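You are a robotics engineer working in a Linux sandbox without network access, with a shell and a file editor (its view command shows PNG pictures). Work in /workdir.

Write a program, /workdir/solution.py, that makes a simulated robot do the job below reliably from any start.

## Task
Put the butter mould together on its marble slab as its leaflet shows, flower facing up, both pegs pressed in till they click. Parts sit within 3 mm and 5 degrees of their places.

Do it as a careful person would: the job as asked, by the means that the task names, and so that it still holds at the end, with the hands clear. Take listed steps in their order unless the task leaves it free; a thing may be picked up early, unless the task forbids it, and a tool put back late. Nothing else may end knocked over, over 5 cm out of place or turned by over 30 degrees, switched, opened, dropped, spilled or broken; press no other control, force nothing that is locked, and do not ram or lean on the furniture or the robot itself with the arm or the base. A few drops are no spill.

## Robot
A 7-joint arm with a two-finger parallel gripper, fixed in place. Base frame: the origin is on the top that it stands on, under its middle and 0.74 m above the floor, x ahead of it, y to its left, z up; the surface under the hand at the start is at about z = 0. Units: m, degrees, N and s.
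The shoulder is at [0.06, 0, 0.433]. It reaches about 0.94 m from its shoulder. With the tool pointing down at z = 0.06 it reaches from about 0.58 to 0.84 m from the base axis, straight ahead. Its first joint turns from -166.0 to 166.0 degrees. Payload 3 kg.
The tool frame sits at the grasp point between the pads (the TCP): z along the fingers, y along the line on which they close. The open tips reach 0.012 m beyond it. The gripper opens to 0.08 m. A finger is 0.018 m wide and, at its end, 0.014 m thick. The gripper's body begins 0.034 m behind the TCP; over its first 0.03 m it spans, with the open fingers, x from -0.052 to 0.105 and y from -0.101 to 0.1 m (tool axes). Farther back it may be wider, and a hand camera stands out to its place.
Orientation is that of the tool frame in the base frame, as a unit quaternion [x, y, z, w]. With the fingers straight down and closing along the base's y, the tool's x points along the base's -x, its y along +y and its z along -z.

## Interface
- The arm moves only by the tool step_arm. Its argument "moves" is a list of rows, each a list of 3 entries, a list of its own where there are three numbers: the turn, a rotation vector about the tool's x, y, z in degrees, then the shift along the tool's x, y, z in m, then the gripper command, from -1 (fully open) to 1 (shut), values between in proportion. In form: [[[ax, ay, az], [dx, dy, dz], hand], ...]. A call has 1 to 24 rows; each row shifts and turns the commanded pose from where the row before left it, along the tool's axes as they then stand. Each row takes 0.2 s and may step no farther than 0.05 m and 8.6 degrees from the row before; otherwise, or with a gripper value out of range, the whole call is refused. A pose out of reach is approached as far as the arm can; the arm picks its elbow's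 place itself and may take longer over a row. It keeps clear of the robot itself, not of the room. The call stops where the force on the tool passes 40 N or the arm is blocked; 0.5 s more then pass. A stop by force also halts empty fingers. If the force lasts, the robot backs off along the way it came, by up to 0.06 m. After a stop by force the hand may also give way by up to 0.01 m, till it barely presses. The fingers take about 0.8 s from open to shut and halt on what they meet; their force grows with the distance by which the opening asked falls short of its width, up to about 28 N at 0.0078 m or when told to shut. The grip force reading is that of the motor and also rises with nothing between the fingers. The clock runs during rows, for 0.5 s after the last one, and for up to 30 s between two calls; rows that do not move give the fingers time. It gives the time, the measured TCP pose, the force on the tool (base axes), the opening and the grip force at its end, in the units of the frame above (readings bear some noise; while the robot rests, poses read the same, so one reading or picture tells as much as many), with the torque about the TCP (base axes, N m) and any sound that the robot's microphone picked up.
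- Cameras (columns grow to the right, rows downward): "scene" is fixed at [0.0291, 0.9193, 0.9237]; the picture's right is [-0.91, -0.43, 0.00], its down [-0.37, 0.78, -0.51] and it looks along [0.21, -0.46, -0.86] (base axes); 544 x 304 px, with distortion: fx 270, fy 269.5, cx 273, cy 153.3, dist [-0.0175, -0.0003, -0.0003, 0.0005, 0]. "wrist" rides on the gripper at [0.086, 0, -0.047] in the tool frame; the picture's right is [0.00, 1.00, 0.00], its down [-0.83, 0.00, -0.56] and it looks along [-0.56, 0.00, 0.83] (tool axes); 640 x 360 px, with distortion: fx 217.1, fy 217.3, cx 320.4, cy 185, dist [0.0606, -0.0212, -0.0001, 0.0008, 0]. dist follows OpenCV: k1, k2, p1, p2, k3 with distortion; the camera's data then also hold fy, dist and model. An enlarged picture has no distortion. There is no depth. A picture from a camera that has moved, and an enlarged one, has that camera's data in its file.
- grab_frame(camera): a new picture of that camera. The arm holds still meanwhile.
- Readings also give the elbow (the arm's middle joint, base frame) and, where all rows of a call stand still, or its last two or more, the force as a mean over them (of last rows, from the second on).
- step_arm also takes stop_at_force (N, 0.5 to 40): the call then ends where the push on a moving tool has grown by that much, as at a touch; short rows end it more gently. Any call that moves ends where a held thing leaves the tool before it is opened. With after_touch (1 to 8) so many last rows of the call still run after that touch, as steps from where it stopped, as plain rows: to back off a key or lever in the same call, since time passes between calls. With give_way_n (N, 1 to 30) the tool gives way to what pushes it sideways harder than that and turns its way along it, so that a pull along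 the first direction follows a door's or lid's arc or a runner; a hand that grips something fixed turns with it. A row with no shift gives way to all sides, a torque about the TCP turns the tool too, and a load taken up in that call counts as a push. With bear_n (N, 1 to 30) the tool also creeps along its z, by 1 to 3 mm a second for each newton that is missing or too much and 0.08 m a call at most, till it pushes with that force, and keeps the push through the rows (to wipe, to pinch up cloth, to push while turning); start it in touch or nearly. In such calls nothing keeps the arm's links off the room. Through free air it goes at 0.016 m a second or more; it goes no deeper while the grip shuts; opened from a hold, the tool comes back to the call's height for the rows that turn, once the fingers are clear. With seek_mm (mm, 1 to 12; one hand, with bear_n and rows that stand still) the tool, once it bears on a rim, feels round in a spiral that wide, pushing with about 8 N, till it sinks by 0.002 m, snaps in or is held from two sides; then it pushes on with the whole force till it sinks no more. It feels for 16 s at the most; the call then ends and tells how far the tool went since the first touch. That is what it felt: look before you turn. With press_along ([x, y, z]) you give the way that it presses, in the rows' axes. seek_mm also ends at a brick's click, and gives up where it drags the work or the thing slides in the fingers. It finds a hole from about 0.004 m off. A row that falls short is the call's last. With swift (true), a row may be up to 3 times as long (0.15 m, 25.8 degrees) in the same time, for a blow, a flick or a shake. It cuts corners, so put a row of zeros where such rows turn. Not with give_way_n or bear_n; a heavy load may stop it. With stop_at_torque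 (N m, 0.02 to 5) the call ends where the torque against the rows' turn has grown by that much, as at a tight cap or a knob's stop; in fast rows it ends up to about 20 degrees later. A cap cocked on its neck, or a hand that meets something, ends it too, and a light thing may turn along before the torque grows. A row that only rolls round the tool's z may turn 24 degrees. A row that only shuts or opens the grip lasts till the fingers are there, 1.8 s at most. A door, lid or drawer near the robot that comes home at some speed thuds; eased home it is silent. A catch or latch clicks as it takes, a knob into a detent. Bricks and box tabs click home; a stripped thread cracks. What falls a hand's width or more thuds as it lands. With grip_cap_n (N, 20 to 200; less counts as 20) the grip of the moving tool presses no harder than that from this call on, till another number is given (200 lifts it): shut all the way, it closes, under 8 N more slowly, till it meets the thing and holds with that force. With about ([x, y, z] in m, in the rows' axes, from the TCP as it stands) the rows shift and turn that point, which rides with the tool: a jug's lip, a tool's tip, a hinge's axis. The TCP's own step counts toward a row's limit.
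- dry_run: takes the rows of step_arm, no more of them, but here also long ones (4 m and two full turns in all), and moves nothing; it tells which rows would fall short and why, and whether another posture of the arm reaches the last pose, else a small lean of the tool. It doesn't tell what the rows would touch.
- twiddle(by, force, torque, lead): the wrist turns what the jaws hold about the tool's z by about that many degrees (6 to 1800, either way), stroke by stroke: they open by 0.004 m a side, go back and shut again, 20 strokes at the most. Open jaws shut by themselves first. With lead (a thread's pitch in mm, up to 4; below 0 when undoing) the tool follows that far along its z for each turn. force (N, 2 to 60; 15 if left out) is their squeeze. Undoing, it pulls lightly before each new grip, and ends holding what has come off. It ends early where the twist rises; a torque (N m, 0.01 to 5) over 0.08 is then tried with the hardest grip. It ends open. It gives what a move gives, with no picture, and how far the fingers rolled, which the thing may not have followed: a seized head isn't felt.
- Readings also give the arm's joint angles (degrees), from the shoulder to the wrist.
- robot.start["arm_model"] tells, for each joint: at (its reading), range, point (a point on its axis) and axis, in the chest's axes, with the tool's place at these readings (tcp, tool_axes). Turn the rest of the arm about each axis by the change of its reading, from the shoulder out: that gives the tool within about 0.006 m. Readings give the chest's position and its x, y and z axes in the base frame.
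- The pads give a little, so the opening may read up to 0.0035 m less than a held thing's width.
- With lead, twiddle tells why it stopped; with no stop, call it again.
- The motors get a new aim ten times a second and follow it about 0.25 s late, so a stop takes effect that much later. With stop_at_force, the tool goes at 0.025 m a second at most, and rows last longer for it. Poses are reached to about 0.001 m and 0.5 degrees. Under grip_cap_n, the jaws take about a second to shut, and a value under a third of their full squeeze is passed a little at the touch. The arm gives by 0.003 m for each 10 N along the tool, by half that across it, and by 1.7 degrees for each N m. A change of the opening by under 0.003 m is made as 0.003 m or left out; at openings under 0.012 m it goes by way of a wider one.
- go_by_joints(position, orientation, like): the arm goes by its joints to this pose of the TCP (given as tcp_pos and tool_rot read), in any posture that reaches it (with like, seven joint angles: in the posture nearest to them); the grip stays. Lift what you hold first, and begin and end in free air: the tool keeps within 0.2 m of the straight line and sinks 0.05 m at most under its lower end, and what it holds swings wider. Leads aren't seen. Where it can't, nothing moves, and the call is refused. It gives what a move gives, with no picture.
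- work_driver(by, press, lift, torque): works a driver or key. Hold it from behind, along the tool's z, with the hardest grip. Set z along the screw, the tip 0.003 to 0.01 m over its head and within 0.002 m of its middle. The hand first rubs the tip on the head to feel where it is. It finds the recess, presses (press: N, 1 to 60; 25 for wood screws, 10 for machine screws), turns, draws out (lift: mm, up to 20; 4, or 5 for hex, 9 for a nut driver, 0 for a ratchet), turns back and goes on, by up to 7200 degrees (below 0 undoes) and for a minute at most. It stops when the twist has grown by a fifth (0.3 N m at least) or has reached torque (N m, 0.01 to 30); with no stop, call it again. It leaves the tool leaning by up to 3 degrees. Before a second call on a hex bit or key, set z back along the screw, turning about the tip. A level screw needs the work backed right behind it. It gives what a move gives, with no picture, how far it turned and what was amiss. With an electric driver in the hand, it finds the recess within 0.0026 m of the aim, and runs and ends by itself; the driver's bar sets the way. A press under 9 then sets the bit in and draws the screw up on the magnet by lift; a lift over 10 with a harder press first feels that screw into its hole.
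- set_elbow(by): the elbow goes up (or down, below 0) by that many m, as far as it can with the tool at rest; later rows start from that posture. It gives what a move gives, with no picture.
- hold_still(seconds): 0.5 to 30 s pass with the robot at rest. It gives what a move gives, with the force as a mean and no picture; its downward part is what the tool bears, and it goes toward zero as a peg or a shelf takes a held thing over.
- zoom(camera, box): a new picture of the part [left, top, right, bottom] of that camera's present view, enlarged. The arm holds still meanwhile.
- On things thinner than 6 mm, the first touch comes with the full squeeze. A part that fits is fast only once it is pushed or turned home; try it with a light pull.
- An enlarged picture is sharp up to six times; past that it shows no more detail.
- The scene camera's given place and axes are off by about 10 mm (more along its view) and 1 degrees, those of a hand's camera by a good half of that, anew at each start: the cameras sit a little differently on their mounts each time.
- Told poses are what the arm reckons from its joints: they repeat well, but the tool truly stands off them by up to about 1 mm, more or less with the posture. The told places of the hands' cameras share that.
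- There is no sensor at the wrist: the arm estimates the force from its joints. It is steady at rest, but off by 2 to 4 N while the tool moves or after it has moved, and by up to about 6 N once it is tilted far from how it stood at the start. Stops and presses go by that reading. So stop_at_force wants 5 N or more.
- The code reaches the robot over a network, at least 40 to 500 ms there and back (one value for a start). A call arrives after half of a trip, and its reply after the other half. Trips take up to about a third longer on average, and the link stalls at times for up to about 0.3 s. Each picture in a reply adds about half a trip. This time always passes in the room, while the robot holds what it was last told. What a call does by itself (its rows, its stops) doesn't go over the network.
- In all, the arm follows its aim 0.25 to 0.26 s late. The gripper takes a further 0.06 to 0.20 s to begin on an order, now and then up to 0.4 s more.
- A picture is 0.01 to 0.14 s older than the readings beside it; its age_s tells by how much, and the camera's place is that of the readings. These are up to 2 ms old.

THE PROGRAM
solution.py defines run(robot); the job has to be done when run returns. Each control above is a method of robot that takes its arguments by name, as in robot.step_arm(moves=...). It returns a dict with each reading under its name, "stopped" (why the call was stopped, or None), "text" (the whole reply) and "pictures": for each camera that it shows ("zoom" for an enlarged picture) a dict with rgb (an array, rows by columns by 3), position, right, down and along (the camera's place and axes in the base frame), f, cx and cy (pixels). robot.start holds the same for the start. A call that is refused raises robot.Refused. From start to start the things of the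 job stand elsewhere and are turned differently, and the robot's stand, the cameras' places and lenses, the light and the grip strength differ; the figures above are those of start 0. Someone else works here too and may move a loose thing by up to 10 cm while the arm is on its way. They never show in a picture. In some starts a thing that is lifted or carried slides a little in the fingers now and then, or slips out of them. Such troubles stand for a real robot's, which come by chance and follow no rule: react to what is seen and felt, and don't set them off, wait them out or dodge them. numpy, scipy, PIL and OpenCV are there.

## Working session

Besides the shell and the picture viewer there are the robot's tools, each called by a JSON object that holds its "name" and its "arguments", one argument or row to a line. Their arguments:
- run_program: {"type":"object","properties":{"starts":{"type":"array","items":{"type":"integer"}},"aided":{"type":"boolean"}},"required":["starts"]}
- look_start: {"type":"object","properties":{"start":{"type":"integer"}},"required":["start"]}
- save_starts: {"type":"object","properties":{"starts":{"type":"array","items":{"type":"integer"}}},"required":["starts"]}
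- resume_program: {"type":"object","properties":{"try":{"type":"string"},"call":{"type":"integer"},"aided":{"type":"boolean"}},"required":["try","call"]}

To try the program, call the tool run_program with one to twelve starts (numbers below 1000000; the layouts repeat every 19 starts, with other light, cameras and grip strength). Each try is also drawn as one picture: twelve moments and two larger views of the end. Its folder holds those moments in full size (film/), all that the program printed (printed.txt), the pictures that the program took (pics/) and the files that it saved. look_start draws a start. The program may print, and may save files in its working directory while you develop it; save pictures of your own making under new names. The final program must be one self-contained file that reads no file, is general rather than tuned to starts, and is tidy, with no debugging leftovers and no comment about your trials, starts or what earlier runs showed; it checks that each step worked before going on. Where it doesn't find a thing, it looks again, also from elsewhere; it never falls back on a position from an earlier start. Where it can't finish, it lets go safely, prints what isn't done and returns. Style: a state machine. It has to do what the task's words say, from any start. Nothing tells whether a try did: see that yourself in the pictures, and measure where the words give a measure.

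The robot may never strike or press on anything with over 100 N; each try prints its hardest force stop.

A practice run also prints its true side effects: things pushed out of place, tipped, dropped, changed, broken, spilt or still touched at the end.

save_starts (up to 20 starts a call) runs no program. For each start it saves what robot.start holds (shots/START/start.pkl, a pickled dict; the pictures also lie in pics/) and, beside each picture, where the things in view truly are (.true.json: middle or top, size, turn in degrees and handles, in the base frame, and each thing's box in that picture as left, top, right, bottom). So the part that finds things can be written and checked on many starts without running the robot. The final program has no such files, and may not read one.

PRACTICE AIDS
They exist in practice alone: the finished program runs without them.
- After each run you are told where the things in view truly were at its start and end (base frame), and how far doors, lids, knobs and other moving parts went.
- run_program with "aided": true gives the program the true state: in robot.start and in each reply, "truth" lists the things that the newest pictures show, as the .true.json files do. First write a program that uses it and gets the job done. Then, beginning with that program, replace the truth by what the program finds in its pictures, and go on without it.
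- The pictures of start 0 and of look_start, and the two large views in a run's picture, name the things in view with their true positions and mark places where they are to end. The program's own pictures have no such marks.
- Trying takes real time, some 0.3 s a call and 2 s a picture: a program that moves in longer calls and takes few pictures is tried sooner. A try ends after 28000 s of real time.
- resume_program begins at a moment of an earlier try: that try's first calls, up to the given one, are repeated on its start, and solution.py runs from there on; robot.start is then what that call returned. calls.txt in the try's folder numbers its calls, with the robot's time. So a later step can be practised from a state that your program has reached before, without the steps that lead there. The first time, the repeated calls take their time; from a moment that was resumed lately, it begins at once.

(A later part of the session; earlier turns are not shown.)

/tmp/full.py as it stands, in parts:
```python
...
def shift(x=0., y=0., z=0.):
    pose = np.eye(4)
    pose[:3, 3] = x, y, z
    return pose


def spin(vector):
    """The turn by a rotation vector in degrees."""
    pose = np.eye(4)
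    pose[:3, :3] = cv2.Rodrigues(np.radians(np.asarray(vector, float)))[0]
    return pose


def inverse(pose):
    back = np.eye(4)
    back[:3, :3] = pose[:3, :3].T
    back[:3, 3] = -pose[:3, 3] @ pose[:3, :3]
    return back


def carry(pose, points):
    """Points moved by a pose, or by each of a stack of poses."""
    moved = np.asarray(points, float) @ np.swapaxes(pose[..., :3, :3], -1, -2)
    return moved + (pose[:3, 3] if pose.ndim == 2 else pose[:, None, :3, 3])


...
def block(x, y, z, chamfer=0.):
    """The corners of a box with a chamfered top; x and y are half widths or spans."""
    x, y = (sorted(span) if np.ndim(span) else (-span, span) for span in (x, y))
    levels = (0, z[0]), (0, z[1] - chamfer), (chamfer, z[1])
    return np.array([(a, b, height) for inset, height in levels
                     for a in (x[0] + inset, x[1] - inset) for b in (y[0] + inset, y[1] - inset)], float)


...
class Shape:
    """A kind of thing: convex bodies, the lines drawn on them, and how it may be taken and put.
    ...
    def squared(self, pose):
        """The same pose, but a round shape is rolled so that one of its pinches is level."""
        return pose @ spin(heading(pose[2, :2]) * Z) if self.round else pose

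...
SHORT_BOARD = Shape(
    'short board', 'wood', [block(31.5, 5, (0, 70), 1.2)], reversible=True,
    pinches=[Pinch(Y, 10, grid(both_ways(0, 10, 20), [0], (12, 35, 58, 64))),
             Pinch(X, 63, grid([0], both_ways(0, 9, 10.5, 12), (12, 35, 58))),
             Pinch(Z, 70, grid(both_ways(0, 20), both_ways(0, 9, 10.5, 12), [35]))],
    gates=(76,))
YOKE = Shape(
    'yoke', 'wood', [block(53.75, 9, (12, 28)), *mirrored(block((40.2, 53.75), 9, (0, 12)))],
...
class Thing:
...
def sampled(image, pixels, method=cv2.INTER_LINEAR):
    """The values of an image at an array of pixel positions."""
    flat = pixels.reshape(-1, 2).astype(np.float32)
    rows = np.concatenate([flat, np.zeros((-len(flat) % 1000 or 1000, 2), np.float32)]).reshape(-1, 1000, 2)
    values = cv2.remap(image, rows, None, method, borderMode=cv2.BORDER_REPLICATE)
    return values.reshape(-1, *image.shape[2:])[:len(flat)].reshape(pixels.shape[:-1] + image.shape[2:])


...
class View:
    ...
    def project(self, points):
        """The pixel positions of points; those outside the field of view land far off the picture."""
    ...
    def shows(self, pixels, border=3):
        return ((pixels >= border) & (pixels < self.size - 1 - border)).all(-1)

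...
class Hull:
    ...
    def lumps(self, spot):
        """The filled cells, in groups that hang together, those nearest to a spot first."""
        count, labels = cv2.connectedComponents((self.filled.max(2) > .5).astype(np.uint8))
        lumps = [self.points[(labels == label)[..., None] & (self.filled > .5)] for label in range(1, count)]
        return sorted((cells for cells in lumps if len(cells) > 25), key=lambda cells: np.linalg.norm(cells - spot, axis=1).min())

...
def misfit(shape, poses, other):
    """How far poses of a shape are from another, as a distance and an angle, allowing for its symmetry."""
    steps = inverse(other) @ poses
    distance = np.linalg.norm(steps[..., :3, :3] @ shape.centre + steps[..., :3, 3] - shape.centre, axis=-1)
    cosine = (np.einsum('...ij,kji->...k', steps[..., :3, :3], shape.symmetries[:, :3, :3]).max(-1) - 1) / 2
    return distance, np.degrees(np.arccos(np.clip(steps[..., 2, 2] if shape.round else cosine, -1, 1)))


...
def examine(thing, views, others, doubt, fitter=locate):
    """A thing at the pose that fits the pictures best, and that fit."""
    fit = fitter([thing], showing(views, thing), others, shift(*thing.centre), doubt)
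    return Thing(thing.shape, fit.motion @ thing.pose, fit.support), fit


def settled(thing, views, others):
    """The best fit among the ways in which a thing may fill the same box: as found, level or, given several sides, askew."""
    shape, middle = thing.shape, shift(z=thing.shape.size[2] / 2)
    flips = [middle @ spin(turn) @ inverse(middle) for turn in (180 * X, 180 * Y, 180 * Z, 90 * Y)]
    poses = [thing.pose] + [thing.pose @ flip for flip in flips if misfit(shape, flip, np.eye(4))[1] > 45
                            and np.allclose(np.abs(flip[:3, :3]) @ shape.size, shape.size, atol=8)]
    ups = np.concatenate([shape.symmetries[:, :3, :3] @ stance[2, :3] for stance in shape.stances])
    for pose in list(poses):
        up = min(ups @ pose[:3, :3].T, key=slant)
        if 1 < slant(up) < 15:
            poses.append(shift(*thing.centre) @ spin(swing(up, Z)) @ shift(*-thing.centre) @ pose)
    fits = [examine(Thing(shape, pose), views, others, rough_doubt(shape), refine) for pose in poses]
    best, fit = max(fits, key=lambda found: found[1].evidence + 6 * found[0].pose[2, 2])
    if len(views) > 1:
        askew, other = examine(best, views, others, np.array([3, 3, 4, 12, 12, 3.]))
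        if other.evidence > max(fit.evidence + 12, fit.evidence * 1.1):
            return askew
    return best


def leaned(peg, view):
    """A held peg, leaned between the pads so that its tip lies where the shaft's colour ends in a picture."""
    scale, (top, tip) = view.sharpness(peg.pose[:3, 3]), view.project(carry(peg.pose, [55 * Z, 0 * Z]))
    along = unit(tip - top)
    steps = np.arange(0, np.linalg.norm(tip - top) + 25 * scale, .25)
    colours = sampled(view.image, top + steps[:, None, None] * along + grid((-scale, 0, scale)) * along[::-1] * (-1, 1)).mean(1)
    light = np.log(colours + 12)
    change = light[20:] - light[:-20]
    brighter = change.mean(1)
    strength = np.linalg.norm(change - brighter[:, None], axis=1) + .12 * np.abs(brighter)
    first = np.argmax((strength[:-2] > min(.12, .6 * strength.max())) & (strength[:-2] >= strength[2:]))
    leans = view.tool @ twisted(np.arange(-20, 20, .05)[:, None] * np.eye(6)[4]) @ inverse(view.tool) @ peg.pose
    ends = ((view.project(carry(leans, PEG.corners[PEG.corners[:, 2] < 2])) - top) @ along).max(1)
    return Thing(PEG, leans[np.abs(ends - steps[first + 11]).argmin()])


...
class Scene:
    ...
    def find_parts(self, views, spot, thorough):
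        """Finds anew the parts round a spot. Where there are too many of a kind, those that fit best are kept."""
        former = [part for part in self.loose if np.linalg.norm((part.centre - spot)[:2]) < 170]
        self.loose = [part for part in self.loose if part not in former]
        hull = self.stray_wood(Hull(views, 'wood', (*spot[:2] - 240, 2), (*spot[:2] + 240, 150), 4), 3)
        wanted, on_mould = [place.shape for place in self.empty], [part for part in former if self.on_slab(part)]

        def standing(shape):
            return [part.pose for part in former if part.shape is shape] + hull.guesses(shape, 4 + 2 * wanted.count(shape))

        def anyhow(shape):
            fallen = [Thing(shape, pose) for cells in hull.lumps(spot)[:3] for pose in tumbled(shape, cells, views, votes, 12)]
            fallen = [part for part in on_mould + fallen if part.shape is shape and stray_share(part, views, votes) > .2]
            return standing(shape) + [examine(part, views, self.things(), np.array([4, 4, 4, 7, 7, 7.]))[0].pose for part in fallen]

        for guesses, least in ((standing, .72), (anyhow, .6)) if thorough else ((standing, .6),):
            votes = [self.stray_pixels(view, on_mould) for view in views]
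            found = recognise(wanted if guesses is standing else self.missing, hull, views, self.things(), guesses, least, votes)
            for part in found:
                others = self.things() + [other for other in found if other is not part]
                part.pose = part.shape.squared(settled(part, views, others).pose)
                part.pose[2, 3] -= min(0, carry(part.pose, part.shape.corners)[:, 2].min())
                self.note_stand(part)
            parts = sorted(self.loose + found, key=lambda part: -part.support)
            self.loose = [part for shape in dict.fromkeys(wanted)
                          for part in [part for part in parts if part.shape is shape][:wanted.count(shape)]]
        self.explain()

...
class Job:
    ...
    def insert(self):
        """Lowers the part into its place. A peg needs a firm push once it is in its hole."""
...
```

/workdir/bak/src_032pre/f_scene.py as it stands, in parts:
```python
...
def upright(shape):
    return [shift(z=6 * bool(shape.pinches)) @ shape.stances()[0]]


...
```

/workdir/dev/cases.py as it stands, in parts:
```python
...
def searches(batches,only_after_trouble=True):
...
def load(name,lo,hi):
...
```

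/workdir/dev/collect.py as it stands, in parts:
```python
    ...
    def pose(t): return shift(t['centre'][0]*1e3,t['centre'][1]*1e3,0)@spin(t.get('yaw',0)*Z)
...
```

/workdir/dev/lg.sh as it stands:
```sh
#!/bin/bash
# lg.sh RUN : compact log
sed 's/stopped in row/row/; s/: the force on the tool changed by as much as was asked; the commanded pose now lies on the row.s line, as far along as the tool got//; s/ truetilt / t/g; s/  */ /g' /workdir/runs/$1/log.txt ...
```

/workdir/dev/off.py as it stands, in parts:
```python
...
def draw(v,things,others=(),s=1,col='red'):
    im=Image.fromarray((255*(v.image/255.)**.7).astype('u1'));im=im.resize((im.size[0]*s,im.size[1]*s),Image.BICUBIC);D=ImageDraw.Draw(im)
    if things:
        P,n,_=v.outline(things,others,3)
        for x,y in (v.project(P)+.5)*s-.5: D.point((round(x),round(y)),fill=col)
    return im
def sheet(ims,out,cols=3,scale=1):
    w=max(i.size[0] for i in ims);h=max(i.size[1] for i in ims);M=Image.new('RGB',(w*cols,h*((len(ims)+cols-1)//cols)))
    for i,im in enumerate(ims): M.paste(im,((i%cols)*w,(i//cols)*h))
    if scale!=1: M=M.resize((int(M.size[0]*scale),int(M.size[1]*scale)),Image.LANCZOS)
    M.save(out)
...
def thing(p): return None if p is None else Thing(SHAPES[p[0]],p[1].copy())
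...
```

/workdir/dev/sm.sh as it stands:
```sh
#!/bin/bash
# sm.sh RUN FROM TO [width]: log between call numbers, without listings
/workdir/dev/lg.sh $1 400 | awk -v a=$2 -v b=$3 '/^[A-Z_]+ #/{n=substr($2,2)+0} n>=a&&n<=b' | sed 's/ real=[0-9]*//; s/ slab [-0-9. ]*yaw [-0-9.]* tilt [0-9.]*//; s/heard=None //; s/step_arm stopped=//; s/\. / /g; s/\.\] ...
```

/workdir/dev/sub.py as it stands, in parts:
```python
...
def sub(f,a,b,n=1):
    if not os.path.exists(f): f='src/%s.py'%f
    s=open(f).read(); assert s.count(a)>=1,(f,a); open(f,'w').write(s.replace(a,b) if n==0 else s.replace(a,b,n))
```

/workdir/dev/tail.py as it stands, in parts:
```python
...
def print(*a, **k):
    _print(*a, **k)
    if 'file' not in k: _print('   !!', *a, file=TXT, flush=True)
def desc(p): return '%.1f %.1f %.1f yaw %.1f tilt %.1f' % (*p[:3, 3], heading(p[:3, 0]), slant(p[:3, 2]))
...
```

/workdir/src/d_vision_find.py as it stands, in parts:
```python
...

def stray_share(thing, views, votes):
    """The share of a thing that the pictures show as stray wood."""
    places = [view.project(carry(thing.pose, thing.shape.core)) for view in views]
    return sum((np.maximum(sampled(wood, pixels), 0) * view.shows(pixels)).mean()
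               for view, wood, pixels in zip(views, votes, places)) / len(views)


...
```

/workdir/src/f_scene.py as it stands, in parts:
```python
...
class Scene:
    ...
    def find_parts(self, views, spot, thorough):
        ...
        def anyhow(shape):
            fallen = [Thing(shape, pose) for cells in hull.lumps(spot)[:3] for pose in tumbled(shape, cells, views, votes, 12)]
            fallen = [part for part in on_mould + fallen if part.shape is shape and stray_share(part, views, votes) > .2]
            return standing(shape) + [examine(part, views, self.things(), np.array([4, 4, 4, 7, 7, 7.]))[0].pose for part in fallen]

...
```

```bash
cd /workdir; cat dev/sub.py; python - <<'E'
import sys; sys.path.insert(0,'dev')
from sub import sub
sub('d_vision_find','''    flips = [middle @ spin(turn) @ inverse(middle) for turn in (180 * X, 180 * Y, 180 * Z, 90 * Y)]
    poses = [thing.pose] + [thing.pose @ flip for flip in flips if misfit(shape, flip, np.eye(4))[1] > 45
                            and np.allclose(np.abs(flip[:3, :3]) @ shape.size, shape.size, atol=8)]
''','''    flips = [middle @ spin(180 * axis) @ inverse(middle) for axis in (X, Y, Z)]
    poses = [thing.pose] + [thing.pose @ flip for flip in flips if misfit(shape, flip, np.eye(4))[1] > 45]
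''')
sub('d_vision_find','''def leaned(peg, view):''','''def right_way_round(board, views, others):
    """A short board is nearly square, so its outline is tried both ways round; in doubt it is taken to be upright."""
    fits = [examine(Thing(PLAIN_BOARD, board.pose @ shift(z=35) @ spin(turn * Y) @ shift(z=-35)), views, others,
                    np.array([3, 3, 3, 2, 2, 2.]))[0] for turn in (0, 90)]
    best = max(fits, key=lambda fit: fit.support + .04 * abs(fit.pose[2, 2]))
    return board if best is fits[0] else examine(Thing(SHORT_BOARD, best.pose), views, others, np.ones(6), refine)[0]


def leaned(peg, view):''')
sub('b_shapes','''YOKE = Shape(''','''PLAIN_BOARD = Shape('short board', 'wood', [block(31.5, 5, (0, 70))], pinches=SHORT_BOARD.pinches)
YOKE = Shape(''')
sub('f_scene','''                part.pose = part.shape.squared(settled(part, views, others).pose)
''','''                part.pose = part.shape.squared(settled(part, views, others).pose)
                if part.shape is SHORT_BOARD:
                    part.pose = right_way_round(part, views, others).pose
''')
E
cat dev/off.py | head -60; ls dev/full.py; cat dev/lint.py
```

```text
import os; os.chdir('/workdir')
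def sub(f,a,b,n=1):
    if not os.path.exists(f): f='src/%s.py'%f
    s=open(f).read(); assert s.count(a)>=1,(f,a); open(f,'w').write(s.replace(a,b) if n==0 else s.replace(a,b,n))
import sys,pickle,glob,json,time,os
src=''.join(open(f).read() for f in sorted(glob.glob('/workdir/src/*.py')))
open('/tmp/full.py','w').write(src); sys.path.insert(0,'/tmp')
from full import *
from PIL import Image,ImageDraw
np.set_printoptions(precision=2,suppress=True,linewidth=200)
NAMES={'grooved marble slab':SLAB,'long mould board':LONG_BOARD,'short mould board':SHORT_BOARD,'walnut yoke':YOKE,'carved flower print':PRINT,'butter plunger':PLUNGER,'boxwood peg':PEG,'butter mould leaflet':LEAFLET,'mould parts board':TRAY,'mould board rack':TRAY}
def truth_things(L):
    out=[]
    for t in L:
        if t['name'] in NAMES:
            s=NAMES[t['name']]; yaw=t.get('yaw',0)+(90 if s is YOKE else 180 if s is LONG_BOARD else 0)
            out.append(Thing(s,shift(t['centre'][0]*1e3,t['centre'][1]*1e3,t['foot_top_z'][0]*1e3)@spin(yaw*Z)))
    return out
def truth(n): return truth_things(json.load(open(f'/workdir/shots/{n%19}/pics/000_scene.true.json'))['things'])
def survey(d):
    log,T=pickle.load(open(d+'/survey.pkl','rb'))
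    e=Eye()
    return [(tag,View(p,fingers(w),e)) for tag,p,w,q in log]
def draw(v,things,others=(),s=1,col='red'):
    im=Image.fromarray((255*(v.image/255.)**.7).astype('u1'));im=im.resize((im.size[0]*s,im.size[1]*s),Image.BICUBIC);D=ImageDraw.Draw(im)
    if things:
        P,n,_=v.outline(things,others,3)
        for x,y in (v.project(P)+.5)*s-.5: D.point((round(x),round(y)),fill=col)
    return im
def sheet(ims,out,cols=3,scale=1):
    w=max(i.size[0] for i in ims);h=max(i.size[1] for i in ims);M=Image.new('RGB',(w*cols,h*((len(ims)+cols-1)//cols)))
    for i,im in enumerate(ims): M.paste(im,((i%cols)*w,(i//cols)*h))
    if scale!=1: M=M.resize((int(M.size[0]*scale),int(M.size[1]*scale)),Image.LANCZOS)
    M.save(out)
def classes(v):
    c={k:v.colour(k)[0] for k in ('wood','white','green','blue')}; a=np.stack([np.maximum(c['wood'],c['white']),np.maximum(c['green']*.6,c['white']),np.maximum(c['blue'],c['white'])],2)*(.4+.6*v.unblocked[...,None])
    return Image.fromarray((255*a).astype('u1'))
def desc(p): return '%.1f %.1f %.1f yaw %.1f tilt %.1f'%(*p[:3,3],heading(p[:3,0]),slant(p[:3,2]))

E6=Eye();E6.mount=twisted(np.array([3.5,0,11.5,-.06,.5,.08]))
def old(name,e=E6):
    p=pickle.load(open('/workdir/runs/'+name+'.pkl','rb'));p['rgb']=np.array(Image.open('/workdir/runs/'+name+'.png').convert('RGB'))
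    return View(p,fingers(p.get('w',80)),e)
def crop(v,things,others,P,s,size=(440,440)):
    u=v.project(np.array(P,float));x0,y0=int(u[0]-size[0]/s/2),int(u[1]-size[1]/s/2)
    return draw(v,things,others,s).crop((x0*s,y0*s,x0*s+size[0],y0*s+size[1]))
def wire(im,v,boxes,s=1,col='yellow'):
    D=ImageDraw.Draw(im);C=grid((-1,1),(-1,1),(-1,1))
    for p,h in zip(boxes.poses,boxes.halves):
        for a,b in itertools.combinations(C,2):
            if (a!=b).sum()==1:
                u=v.project(carry(p,np.linspace(a*h,b*h,30)))
                for c,d in zip(u,u[1:]):
                    if min(*c,*d)>-3000: D.line([*((c+.5)*s),*((d+.5)*s)],fill=col)
    return im


SHAPES={s.name:s for s in NAMES.values()};SHAPES.update({'rails':RAILS,'peg holder':HOLDER})
def thing(p): return None if p is None else Thing(SHAPES[p[0]],p[1].copy())
class Run:
    def __init__(self,name):
        self.dir='/workdir/runs/'+name if '/' not in name else name
        self.log=pickle.load(open(self.dir+'/log.pkl','rb'));self.pics={e['n']:e for e in self.log if 'pic' in e};self.eye=Eye();self.cache={}
        F=sorted((f for f in glob.glob(self.dir.replace('/runs/','/data/')+'/*.png') if not os.path.basename(f).startswith('000')),key=lambda f:int(os.path.basename(f).split('_')[0]));F=F[len(F)-len(self.pics):];self.files=dict(zip(self.pics,F))
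import ast,builtins,sys,re,collections
src=open(sys.argv[1] if len(sys.argv)>1 else '/workdir/solution.py').read();tree=ast.parse(src)
defined=set(dir(builtins));attrs=set();used=collections.Counter();uattr=collections.Counter();tops=[]
for n in ast.walk(tree):
    if isinstance(n,(ast.FunctionDef,ast.ClassDef)): defined.add(n.name);attrs.add(n.name);tops.append(n.name)
    elif isinstance(n,ast.arg): defined.add(n.arg)
    elif isinstance(n,ast.Name):
        if isinstance(n.ctx,ast.Store): defined.add(n.id);attrs.add(n.id);tops.append(n.id)
        else: used[n.id]+=1
    elif isinstance(n,ast.alias): defined.add((n.asname or n.name));tops.append(n.asname or n.name)
    elif isinstance(n,ast.ExceptHandler) and n.name: defined.add(n.name)
    elif isinstance(n,ast.Attribute):
        if isinstance(n.ctx,ast.Store): attrs.add(n.attr);tops.append(n.attr)
        else: uattr[n.attr]+=1
print('undefined',[u for u in used if u not in defined])
print('unused',sorted({t for t in tops if not used[t] and not uattr[t] and not t.startswith('_')}))
own={n.attr for n in ast.walk(tree) if isinstance(n,ast.Attribute) and re.search(r'(self|scene|arm|transfer|goal|view|eye|fit|hull|shape|part|place)$',ast.unparse(n.value))}
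print('odd attrs',sorted(own-attrs))
print('long lines',[i+1 for i,l in enumerate(src.split('\n')) if len(l)>135][:30])ls: cannot access 'dev/full.py': No such file or directory
```

```bash
cd /workdir/dev; export OMP_NUM_THREADS=1; (timeout 560 python z9.py 0 034 > /tmp/r0.txt 2>&1 &) ; sleep 4; timeout 560 python z9.py 1 034 > /tmp/r1.txt 2>&1; sleep 10; cat /tmp/r0.txt /tmp/r1.txt | cut -c1-260
```

```text
034 76 54 41s flowe 1/1(0.97) yoke 1/1(0.85) plung 1/1(0.87) 
034 77 111 26s flowe 1/1(0.69) 
034 77 416 10s peg 1/0(0.90) 
034 78 94 20s long  0/0(0.86) long  1/0(0.79) short 1/0(0.80) short 1/0(0.79) 
034 78 190 17s short 1/0(0.67) 
034 78 239 16s short 0/1(0.65) 
034 78 268 14s short 1/0(0.67) 
034 78 299 17s short 1/0(0.67) 
034 78 323 22s short 1/0(0.94) 
034 78 335 10s short 1/0(0.90) 
034 79 220 6s yoke 2/3(0.91) peg 1/1(0.85) peg 2/1(0.83) 
034 80 174 7s yoke 1/0(0.90) yoke 1/1(0.89) peg 1/0(0.82) peg 1/0(0.82) 
034 81 49 21s flowe 2/0(0.81) yoke 3/1(0.87) peg 3/0(0.80) peg 3/1(0.75) plung 2/0(0.88) 
034 81 114 19s yoke 2/1(0.87) yoke 1/0(0.85) peg 1/0(0.79) peg 1/0(0.79) 
034 81 177 23s long  3/0(0.91) short 3/1(0.80) short 2/0(0.71) 
034 81 189 33s long  3/0(0.94) short 3/0(0.90) short 2/0(0.70) 
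034 83 80 62s long  4/2(0.72) long  2/1(0.72) short 3/2(0.70) short 3/2(0.69) 
034 83 101 94s long  3/1(0.72) long  4/6(0.65)!! short 3/2(0.67) short 3/2(0.65) 
034 83 377 15s peg 5/0(0.84)!! plung 4/0(0.80)!! 
034 83 412 4s peg 5/1(0.76)!! 
034 83 426 3s peg 4/1(0.86)!! 
034 85 54 23s flowe 1/0(0.82) yoke 2/1(0.91) yoke 2/0(0.76) peg 2/0(0.80) peg 2/0(0.78) plung 2/0(0.92) 
034 85 146 19s long  2/0(0.80) short 1/0(0.75) short 1/0(0.72) 
034 76 192 14s yoke 7/88(0.69)!! peg 1/1(0.82) peg 1/0(0.81) plung 1/0(0.80) 
034 77 267 22s short 2/1(0.84) plung 0/0(0.87) 
034 78 53 20s flowe 1/0(0.85) yoke 1/0(0.96) plung 1/0(0.92) 
034 78 180 18s short 1/0(0.64) 
034 78 228 7s short 1/1(0.83) 
034 78 253 17s short 1/0(0.69) 
034 78 284 17s short 0/0(0.89) 
034 78 314 16s short 1/0(0.65) 
034 78 329 11s short 1/0(0.88) 
034 78 341 8s short 1/1(0.89) 
034 79 314 4s plung 1/0(0.92) 
034 80 235 6s peg 1/0(0.83) peg 1/0(0.75) plung 1/0(0.77) 
034 81 107 78s long  2/0(0.94) long  2/0(0.79) short 2/0(0.82) short 2/0(0.66) 
034 81 134 17s short 2/0(0.76) plung 3/0(0.84) 
034 81 183 21s long  3/0(0.93) short 3/2(0.73) short 3/1(0.72) 
034 81 195 32s long  3/0(0.90) short 3/0(0.88) short 2/0(0.70) 
034 83 90 50s long  3/1(0.74) long  4/3(0.63)!! short 5/0(0.64)!! short 4/1(0.60)!! 
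034 83 302 28s yoke 3/1(0.92) peg 5/1(0.71)!! peg 113/14(0.69)!! plung 3/0(0.84) MISSED [('xwood peg', 0, 60)] pe:27+0.29
034 83 383 6s peg 5/0(0.80)!! plung 2/0(0.83) 
034 83 420 3s peg 4/0(0.80)!! 
034 83 432 4s peg 5/0(0.82)!! 
034 85 106 33s long  1/0(0.82) long  1/0(0.81) short 1/0(0.71) 
034 85 206 7s short 1/0(0.80) 
034 86 122 17s long  2/0(0.82) short 1/0(0.74) short 1/1(0.72) 
034 86 134 19s long  1/0(0.75) short 1/0(0.81) short 1/1(0.73) 
034 86 146 19s long  2/0(0.73) short 1/0(0.84) short 1/0(0.82) 
034 89 73 24s flowe 1/1(0.84) yoke 2/0(0.91) yoke 1/0(0.90) peg 1/0(0.81) peg 1/0(0.78) plung 1/0(0.83) 
```

```bash
cd /workdir/dev; export OMP_NUM_THREADS=1; cat w7.py; cat w11.py; timeout 300 python w7.py 034_76:192 yoke 2>&1 | tail -30; sh sm.sh 034_start76 185 225 | cut -c1-200
```

```text
from cases import *
import full
n,k=sys.argv[1].split(':');n=n.replace('_','_start');c=[c for c in searches([n[:3]]) if c[0]==n and c[1]==int(k)][0]
j,V,spot,T=load(*c);s=j.scene
_t,_e,_r=full.tumbled,full.examine,full.recognise
def tumbled(shape,cells,*a):
    r=_t(shape,cells,*a);print('tumbled',shape.name,len(cells),cells.mean(0).round(),['%.0f/%.0f'%error(Thing(shape,p),T) for p in r]);return r
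def examine(t,v,o,d,f=locate):
    r=_e(t,v,o,d,f);fr=sys._getframe(2)
    if error(r[0],T)[0]<12 and t.shape.name==sys.argv[2].replace('_',' '): print('  ',sys._getframe(1).f_code.co_name,fr.f_code.co_name,'%.0f/%.0f'%error(t,T),'-> %.1f/%.0f'%error(r[0],T),r[0].pose[2,:3],'%.2f %.0f'%(r[1].support,r[1].evidence),'hull %.2f'%HULL.holds(r[0]),'ov %.2f'%overlap(r[0],o))
    return r
def recognise(w,h,*a):
    global HULL;HULL=h;print('recognise',[x.name for x in w]);return _r(w,h,*a)
full.tumbled,full.examine,full.recognise=tumbled,examine,recognise
s.find_parts(V,spot,True)
from cases import *
import full
ims=[]
_s,_e=full.settled,full.examine
def examine(t,v,o,d,f=locate):
    r=_e(t,v,o,d,f)
    if sys._getframe(1).f_code.co_name=='settled' and t.shape.name==SH: print('     %.0f/%.0f'%error(r[0],T),r[0].pose[2,:3].round(2),'%.2f %.0f'%(r[1].support,r[1].evidence),'low %.1f'%carry(r[0].pose,t.shape.corners)[:,2].min())
    return r
def settled(t,v,o):
    if t.shape.name==SH: print('   from %.0f/%.0f'%error(t,T),t.pose[2,:3].round(2))
    r=_s(t,v,o)
    if t.shape.name==SH and error(r,T)[1]>8: ims.extend(crop(x,[r],o,r.centre,3,(400,400)) for x in v[:3])
    return r
full.settled,full.examine=settled,examine
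for a in sys.argv[2:]:
    SH=sys.argv[1].replace('_',' ');n,k=a.split(':');n=n.replace('_','_start');c=[c for c in searches([n[:3]]) if c[0]==n and c[1]==int(k)][0]
    j,V,spot,T=load(*c);s=j.scene;print(a);s.find_parts(V,spot,True)
if ims: sheet(ims,'/tmp/a.png',3 if len(ims)<7 else 6,1 if len(ims)<7 else .8)
recognise ['yoke', 'yoke', 'peg', 'peg', 'plunger']
   recognise recognise 6/90 -> 7.0/88 [ 0.   -0.03  1.  ] 0.69 55 hull 0.94 ov 0.05
   recognise recognise 20/90 -> 7.2/88 [ 0.   -0.03  1.  ] 0.65 44 hull 0.98 ov 0.11
   recognise recognise 21/90 -> 7.1/88 [0.   0.03 1.  ] 0.66 49 hull 0.98 ov 0.05
   recognise recognise 6/90 -> 7.0/88 [ 0.   -0.03  1.  ] 0.69 55 hull 0.94 ov 0.05
   recognise recognise 20/90 -> 7.2/88 [ 0.   -0.03  1.  ] 0.65 44 hull 0.98 ov 0.11
   recognise recognise 21/90 -> 7.1/88 [0.   0.03 1.  ] 0.66 49 hull 0.98 ov 0.05
   recognise recognise 5/90 -> 6.7/90 [0. 0. 1.] 0.37 -16 hull 0.82 ov 0.00
recognise ['yoke']
tumbled yoke 4631 [351. 276.  53.] ['112/16', '142/43', '134/1', '138/3', '126/2', '141/29', '136/0', '138/21', '150/9', '142/50', '125/15', '150/27']
tumbled yoke 185 [369. 180.  97.] ['139/23', '144/16', '130/22', '150/6', '145/4', '140/19', '157/10', '149/11', '119/15', '157/5', '160/3', '132/21']
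tumbled yoke 72 [438. 321.  50.] ['245/3', '253/4', '252/5', '257/24', '245/19', '245/17', '255/29', '248/22', '242/25', '248/28', '244/12', '238/22']
   recognise recognise 6/90 -> 7.0/88 [ 0.   -0.03  1.  ] 0.69 55 hull 0.94 ov 0.05
   recognise recognise 20/90 -> 7.2/88 [ 0.   -0.03  1.  ] 0.65 44 hull 0.98 ov 0.11
   recognise recognise 21/90 -> 7.1/88 [0.   0.03 1.  ] 0.66 49 hull 0.98 ov 0.05
   recognise recognise 5/90 -> 6.7/90 [0. 0. 1.] 0.37 -16 hull 0.82 ov 0.00
   recognise recognise 7/88 -> 7.1/88 [ 0.   -0.03  1.  ] 0.67 49 hull 0.96 ov 0.05
   settled find_parts 7/88 -> 7.5/88 [-0.   -0.03  1.  ] 0.67 49 hull 0.00 ov 0.10
   settled find_parts 7/88 -> 8.1/87 [ 0.    0.04 -1.  ] 0.62 37 hull 0.35 ov 0.29
   settled find_parts 7/88 -> 8.3/90 [-0.  0. -1.] 0.64 41 hull 0.38 ov 0.30
   settled find_parts 7/90 -> 7.7/90 [-0. -0.  1.] 0.60 38 hull 0.00 ov 0.09
   settled find_parts 7/90 -> 8.2/89 [ 0.   -0.02 -1.  ] 0.61 34 hull 0.32 ov 0.28
   settled find_parts 7/90 -> 8.2/88 [-0.    0.03 -1.  ] 0.65 43 hull 0.37 ov 0.32
   settled find_parts 8/88 -> 7.7/88 [-0.   -0.03  1.  ] 0.67 48 hull 0.01 ov 0.12
 !! FORCED DROP yoke 269.2 158.7 79.2 yaw -3.1 tilt 4.8
 !! bring: forced
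SEARCH #192 t=414
 yoke 272.6 157.4 16.4 yaw 174.5 tilt 88.6 [err [-0 0.3 -0.3] 70 t90]
 yoke 303.4 100.3 4.4 yaw 110.0 tilt 4.8 [err [-0.2 0.2 0.3] 0 t5]
 peg 367.7 131.1 7.8 yaw 0.5 tilt 1.2 [err [-1.4 0.5 0.2] 0 t0]
 peg 369.4 180.0 7.2 yaw -0.2 tilt 0.2 [err [-0.4 -0.1 -0.3] 0 t0]
 plunger 354.8 276.7 8.0 yaw 89.9 tilt 0.4 [err [-0.5 -0.3 0 ] -0 t0]
 plan yoke cost 4.5 hold [-30 0 33] tilt 5 w 18 drop 3.5 seat q [ -10 40 8 143 -142 2 -152] [ 61 26 -0 143 0 10 66]
APPROACH #198 t=424
 yoke 304.2 100.2 4.0 yaw 110.0 tilt 4.9 [err [ 0.7 0.2 -0.1] -0 t5]
 width 17.1 q [ -9 40 7 143 -142 1 -152]
 #209 go_by_joints REFUSED it found no way there; nothing moved [ 16 -5 -9 167 -122 1 -120] [ 39 7 -5 156 -61 9 -26]
ALIGN #212 t=479
 #214 sup 0.92 0.69 d0.11 off [-0.4 -0.4 44.6] [-0.3 -0 -0 ] hold [-29.5 0 32.4] 0.2 [err [-0.1 -0.4 -0.7] 0 t1] [err [ 0.3 -0.5 0 ] 0 t0]
 #217 sup 0.80 0.75 d0.10 off [-0.2 0.4 25.1] [-0.3 -0.1 0 ] hold [-29.5 0 32.3] 0.2 [err [-0.2 0.5 -0.4] 0 t1] [err [ 0.5 0.2 -0.2] 0 t0]
INSERT #217 t=484
 ends [ 0.5 -0.4 -0.8] q [ 60 27 0 143 -2 10 68]
 check yoke [ 0.1 -0.4 -0 ] 0.4 0.88 62 62 
 check short board [0.6 0.1 1.7] 0.2 0.74 47 44 
 check short board [0.1 0.5 0.2] 7.1 0.53 5 3 
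 check long board [-0.1 0.5 -0 ] 0.3 0.9 148 150 
 check long board [ 0 -0.5 0.3] 0.3 0.79 130 132 
 check flower print [1 0.2 0 ] 0.6 0.7 52 45 
 plan yoke cost 12.7 hold [ 0 8 20] tilt 9 w 16 drop 0.0 rest 6.6 621.7 53.8 yaw 138.8 tilt 90.0 q [ 24 38 7 146 -145 15 -180] [ 114 58 -5 109 -114 71 -10]
APPROACH #221 t=492
 yoke 274.1 157.6 15.9 yaw 174.4 tilt 90.1 [err [ 1.5 0.6 -1.1] 69 t90]
```

```bash
cd /workdir/dev; export OMP_NUM_THREADS=1; cat > w13.py <<'E'
from cases import *
import full
n,k=sys.argv[1].split(':');n=n.replace('_','_start');c=[c for c in searches([n[:3]]) if c[0]==n and c[1]==int(k)][0]
j,V,spot,T=load(*c);s=j.scene
print('spot',spot,'unknown',len(s.unknown.poses),[(t['name'],np.round(np.array(t['centre'])*1e3),t.get('tilt')) for t in T])
_t=full.tumbled;ims=[]
def tumbled(shape,cells,views,votes,count):
    r=_t(shape,cells,views,votes,count)
    if not ims:
        for v in views: ims.append(draw(v,[Thing(shape,r[0])]))
        for v,w in zip(views,votes):
            im=Image.fromarray((127+127*np.clip(w,-1,1)).astype('u1')).convert('RGB');D=ImageDraw.Draw(im)
            for x,y in v.project(cells[::5]): D.point((x,y),fill='red')
            ims.append(im)
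    return r
full.tumbled=tumbled
s.find_parts(V,spot,True)
print([(p.shape.name,desc(p.pose)) for p in s.loose])
sheet(ims,'/tmp/a.png',3,.8)
E
timeout 300 python w13.py 034_76:192
```

```text
spot [377.38 256.19  39.48] unknown 32 [('long mould board', array([228., 480.,  55.]), 0), ('short mould board', array([257., 418.,  59.]), 0), ('walnut yoke', array([274., 171.,  17.]), 90), ('long mould board', array([296., 474.,  55.]), 0), ('short mould board', array([268., 537.,  59.]), 0), ('walnut yoke', array([304.,  99.,  18.]), 5), ('carved flower print', array([262., 478.,  27.]), 0), ('butter plunger', array([355., 277.,  54.]), 0), ('boxwood peg', array([370., 180.,  60.]), 0), ('boxwood peg', array([370., 130.,  60.]), 0)]
[('yoke', '302.8 99.4 4.2 yaw 110.1 tilt 4.3'), ('yoke', '274.8 177.8 0.3 yaw 174.6 tilt 1.8'), ('peg', '367.7 131.1 7.8 yaw 148.1 tilt 1.2'), ('peg', '369.5 180.0 7.1 yaw 150.8 tilt 0.2'), ('plunger', '354.8 276.7 8.0 yaw 89.9 tilt 0.4')]
```

View /tmp/a.png

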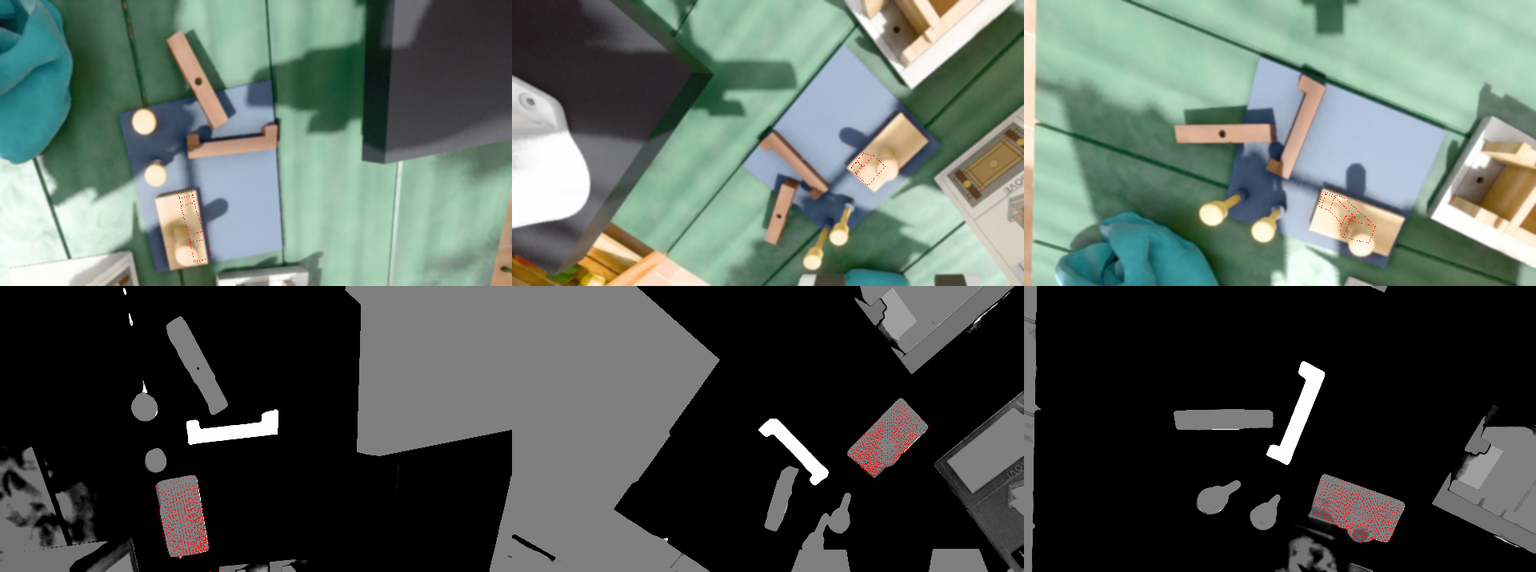

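```bash
cd /workdir; export OMP_NUM_THREADS=1; python - <<'E'
import sys; sys.path.insert(0,'dev')
from sub import sub
sub('d_vision_find','''def stray_share(thing, views, votes):
    """The share of a thing that the pictures show as stray wood."""
    places = [view.project(carry(thing.pose, thing.shape.core)) for view in views]
    return sum((np.maximum(sampled(wood, pixels), 0) * view.shows(pixels)).mean()
               for view, wood, pixels in zip(views, votes, places)) / len(views)
''','''def strayness(points, views, votes):
    """For each point, the share of the pictures that show stray wood there."""
    places = [view.project(points) for view in views]
    return sum(np.maximum(sampled(wood, pixels), 0) * view.shows(pixels)
               for view, wood, pixels in zip(views, votes, places)) / len(views)


def stray_share(thing, views, votes):
    return np.mean(strayness(carry(thing.pose, thing.shape.core), views, votes))
''')
sub('f_scene','''            fallen = [Thing(shape, pose) for cells in hull.lumps(spot)[:3] for pose in tumbled(shape, cells, views, votes, 12)]
''','''            lumps = [cells for cells in hull.lumps(spot) if (strayness(cells, views, votes) > .2).sum() > 25]
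            fallen = [Thing(shape, pose) for cells in lumps[:3] for pose in tumbled(shape, cells, views, votes, 12)]
''')
E
cd dev; timeout 300 python w13.py 034_76:192 | tail -1;  timeout 300 python w13.py 034_83:302
```

```text
[('yoke', '272.6 157.4 16.4 yaw -5.5 tilt 88.7'), ('yoke', '302.8 99.4 4.2 yaw 110.1 tilt 4.3'), ('peg', '367.7 131.1 7.8 yaw 148.1 tilt 1.2'), ('peg', '369.5 180.0 7.1 yaw 150.8 tilt 0.2'), ('plunger', '354.8 276.7 8.0 yaw 89.9 tilt 0.4')]
spot [ 419.96 -195.67   40.04] unknown 64 [('long mould board', array([295., 184.,  55.]), 0), ('short mould board', array([328., 244.,  59.]), 0), ('walnut yoke', array([282., -41.,  22.]), 0), ('long mould board', array([363., 184.,  55.]), 0), ('short mould board', array([329., 124.,  59.]), 0), ('walnut yoke', array([328., 266.,  86.]), 0), ('carved flower print', array([329., 184.,  27.]), 0), ('butter plunger', array([399., -33.,  54.]), 0), ('boxwood peg', array([ 370., -120.,   60.]), 0), ('boxwood peg', array([ 370., -170.,   60.]), 0)]
[('yoke', '281.0 -39.5 10.9 yaw 170.3 tilt 0.9'), ('peg', '368.1 -116.2 11.7 yaw 122.9 tilt 1.2'), ('peg', '431.7 -21.2 7.7 yaw 127.5 tilt 13.9'), ('plunger', '396.8 -32.0 10.3 yaw 91.8 tilt 0.4')]
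```

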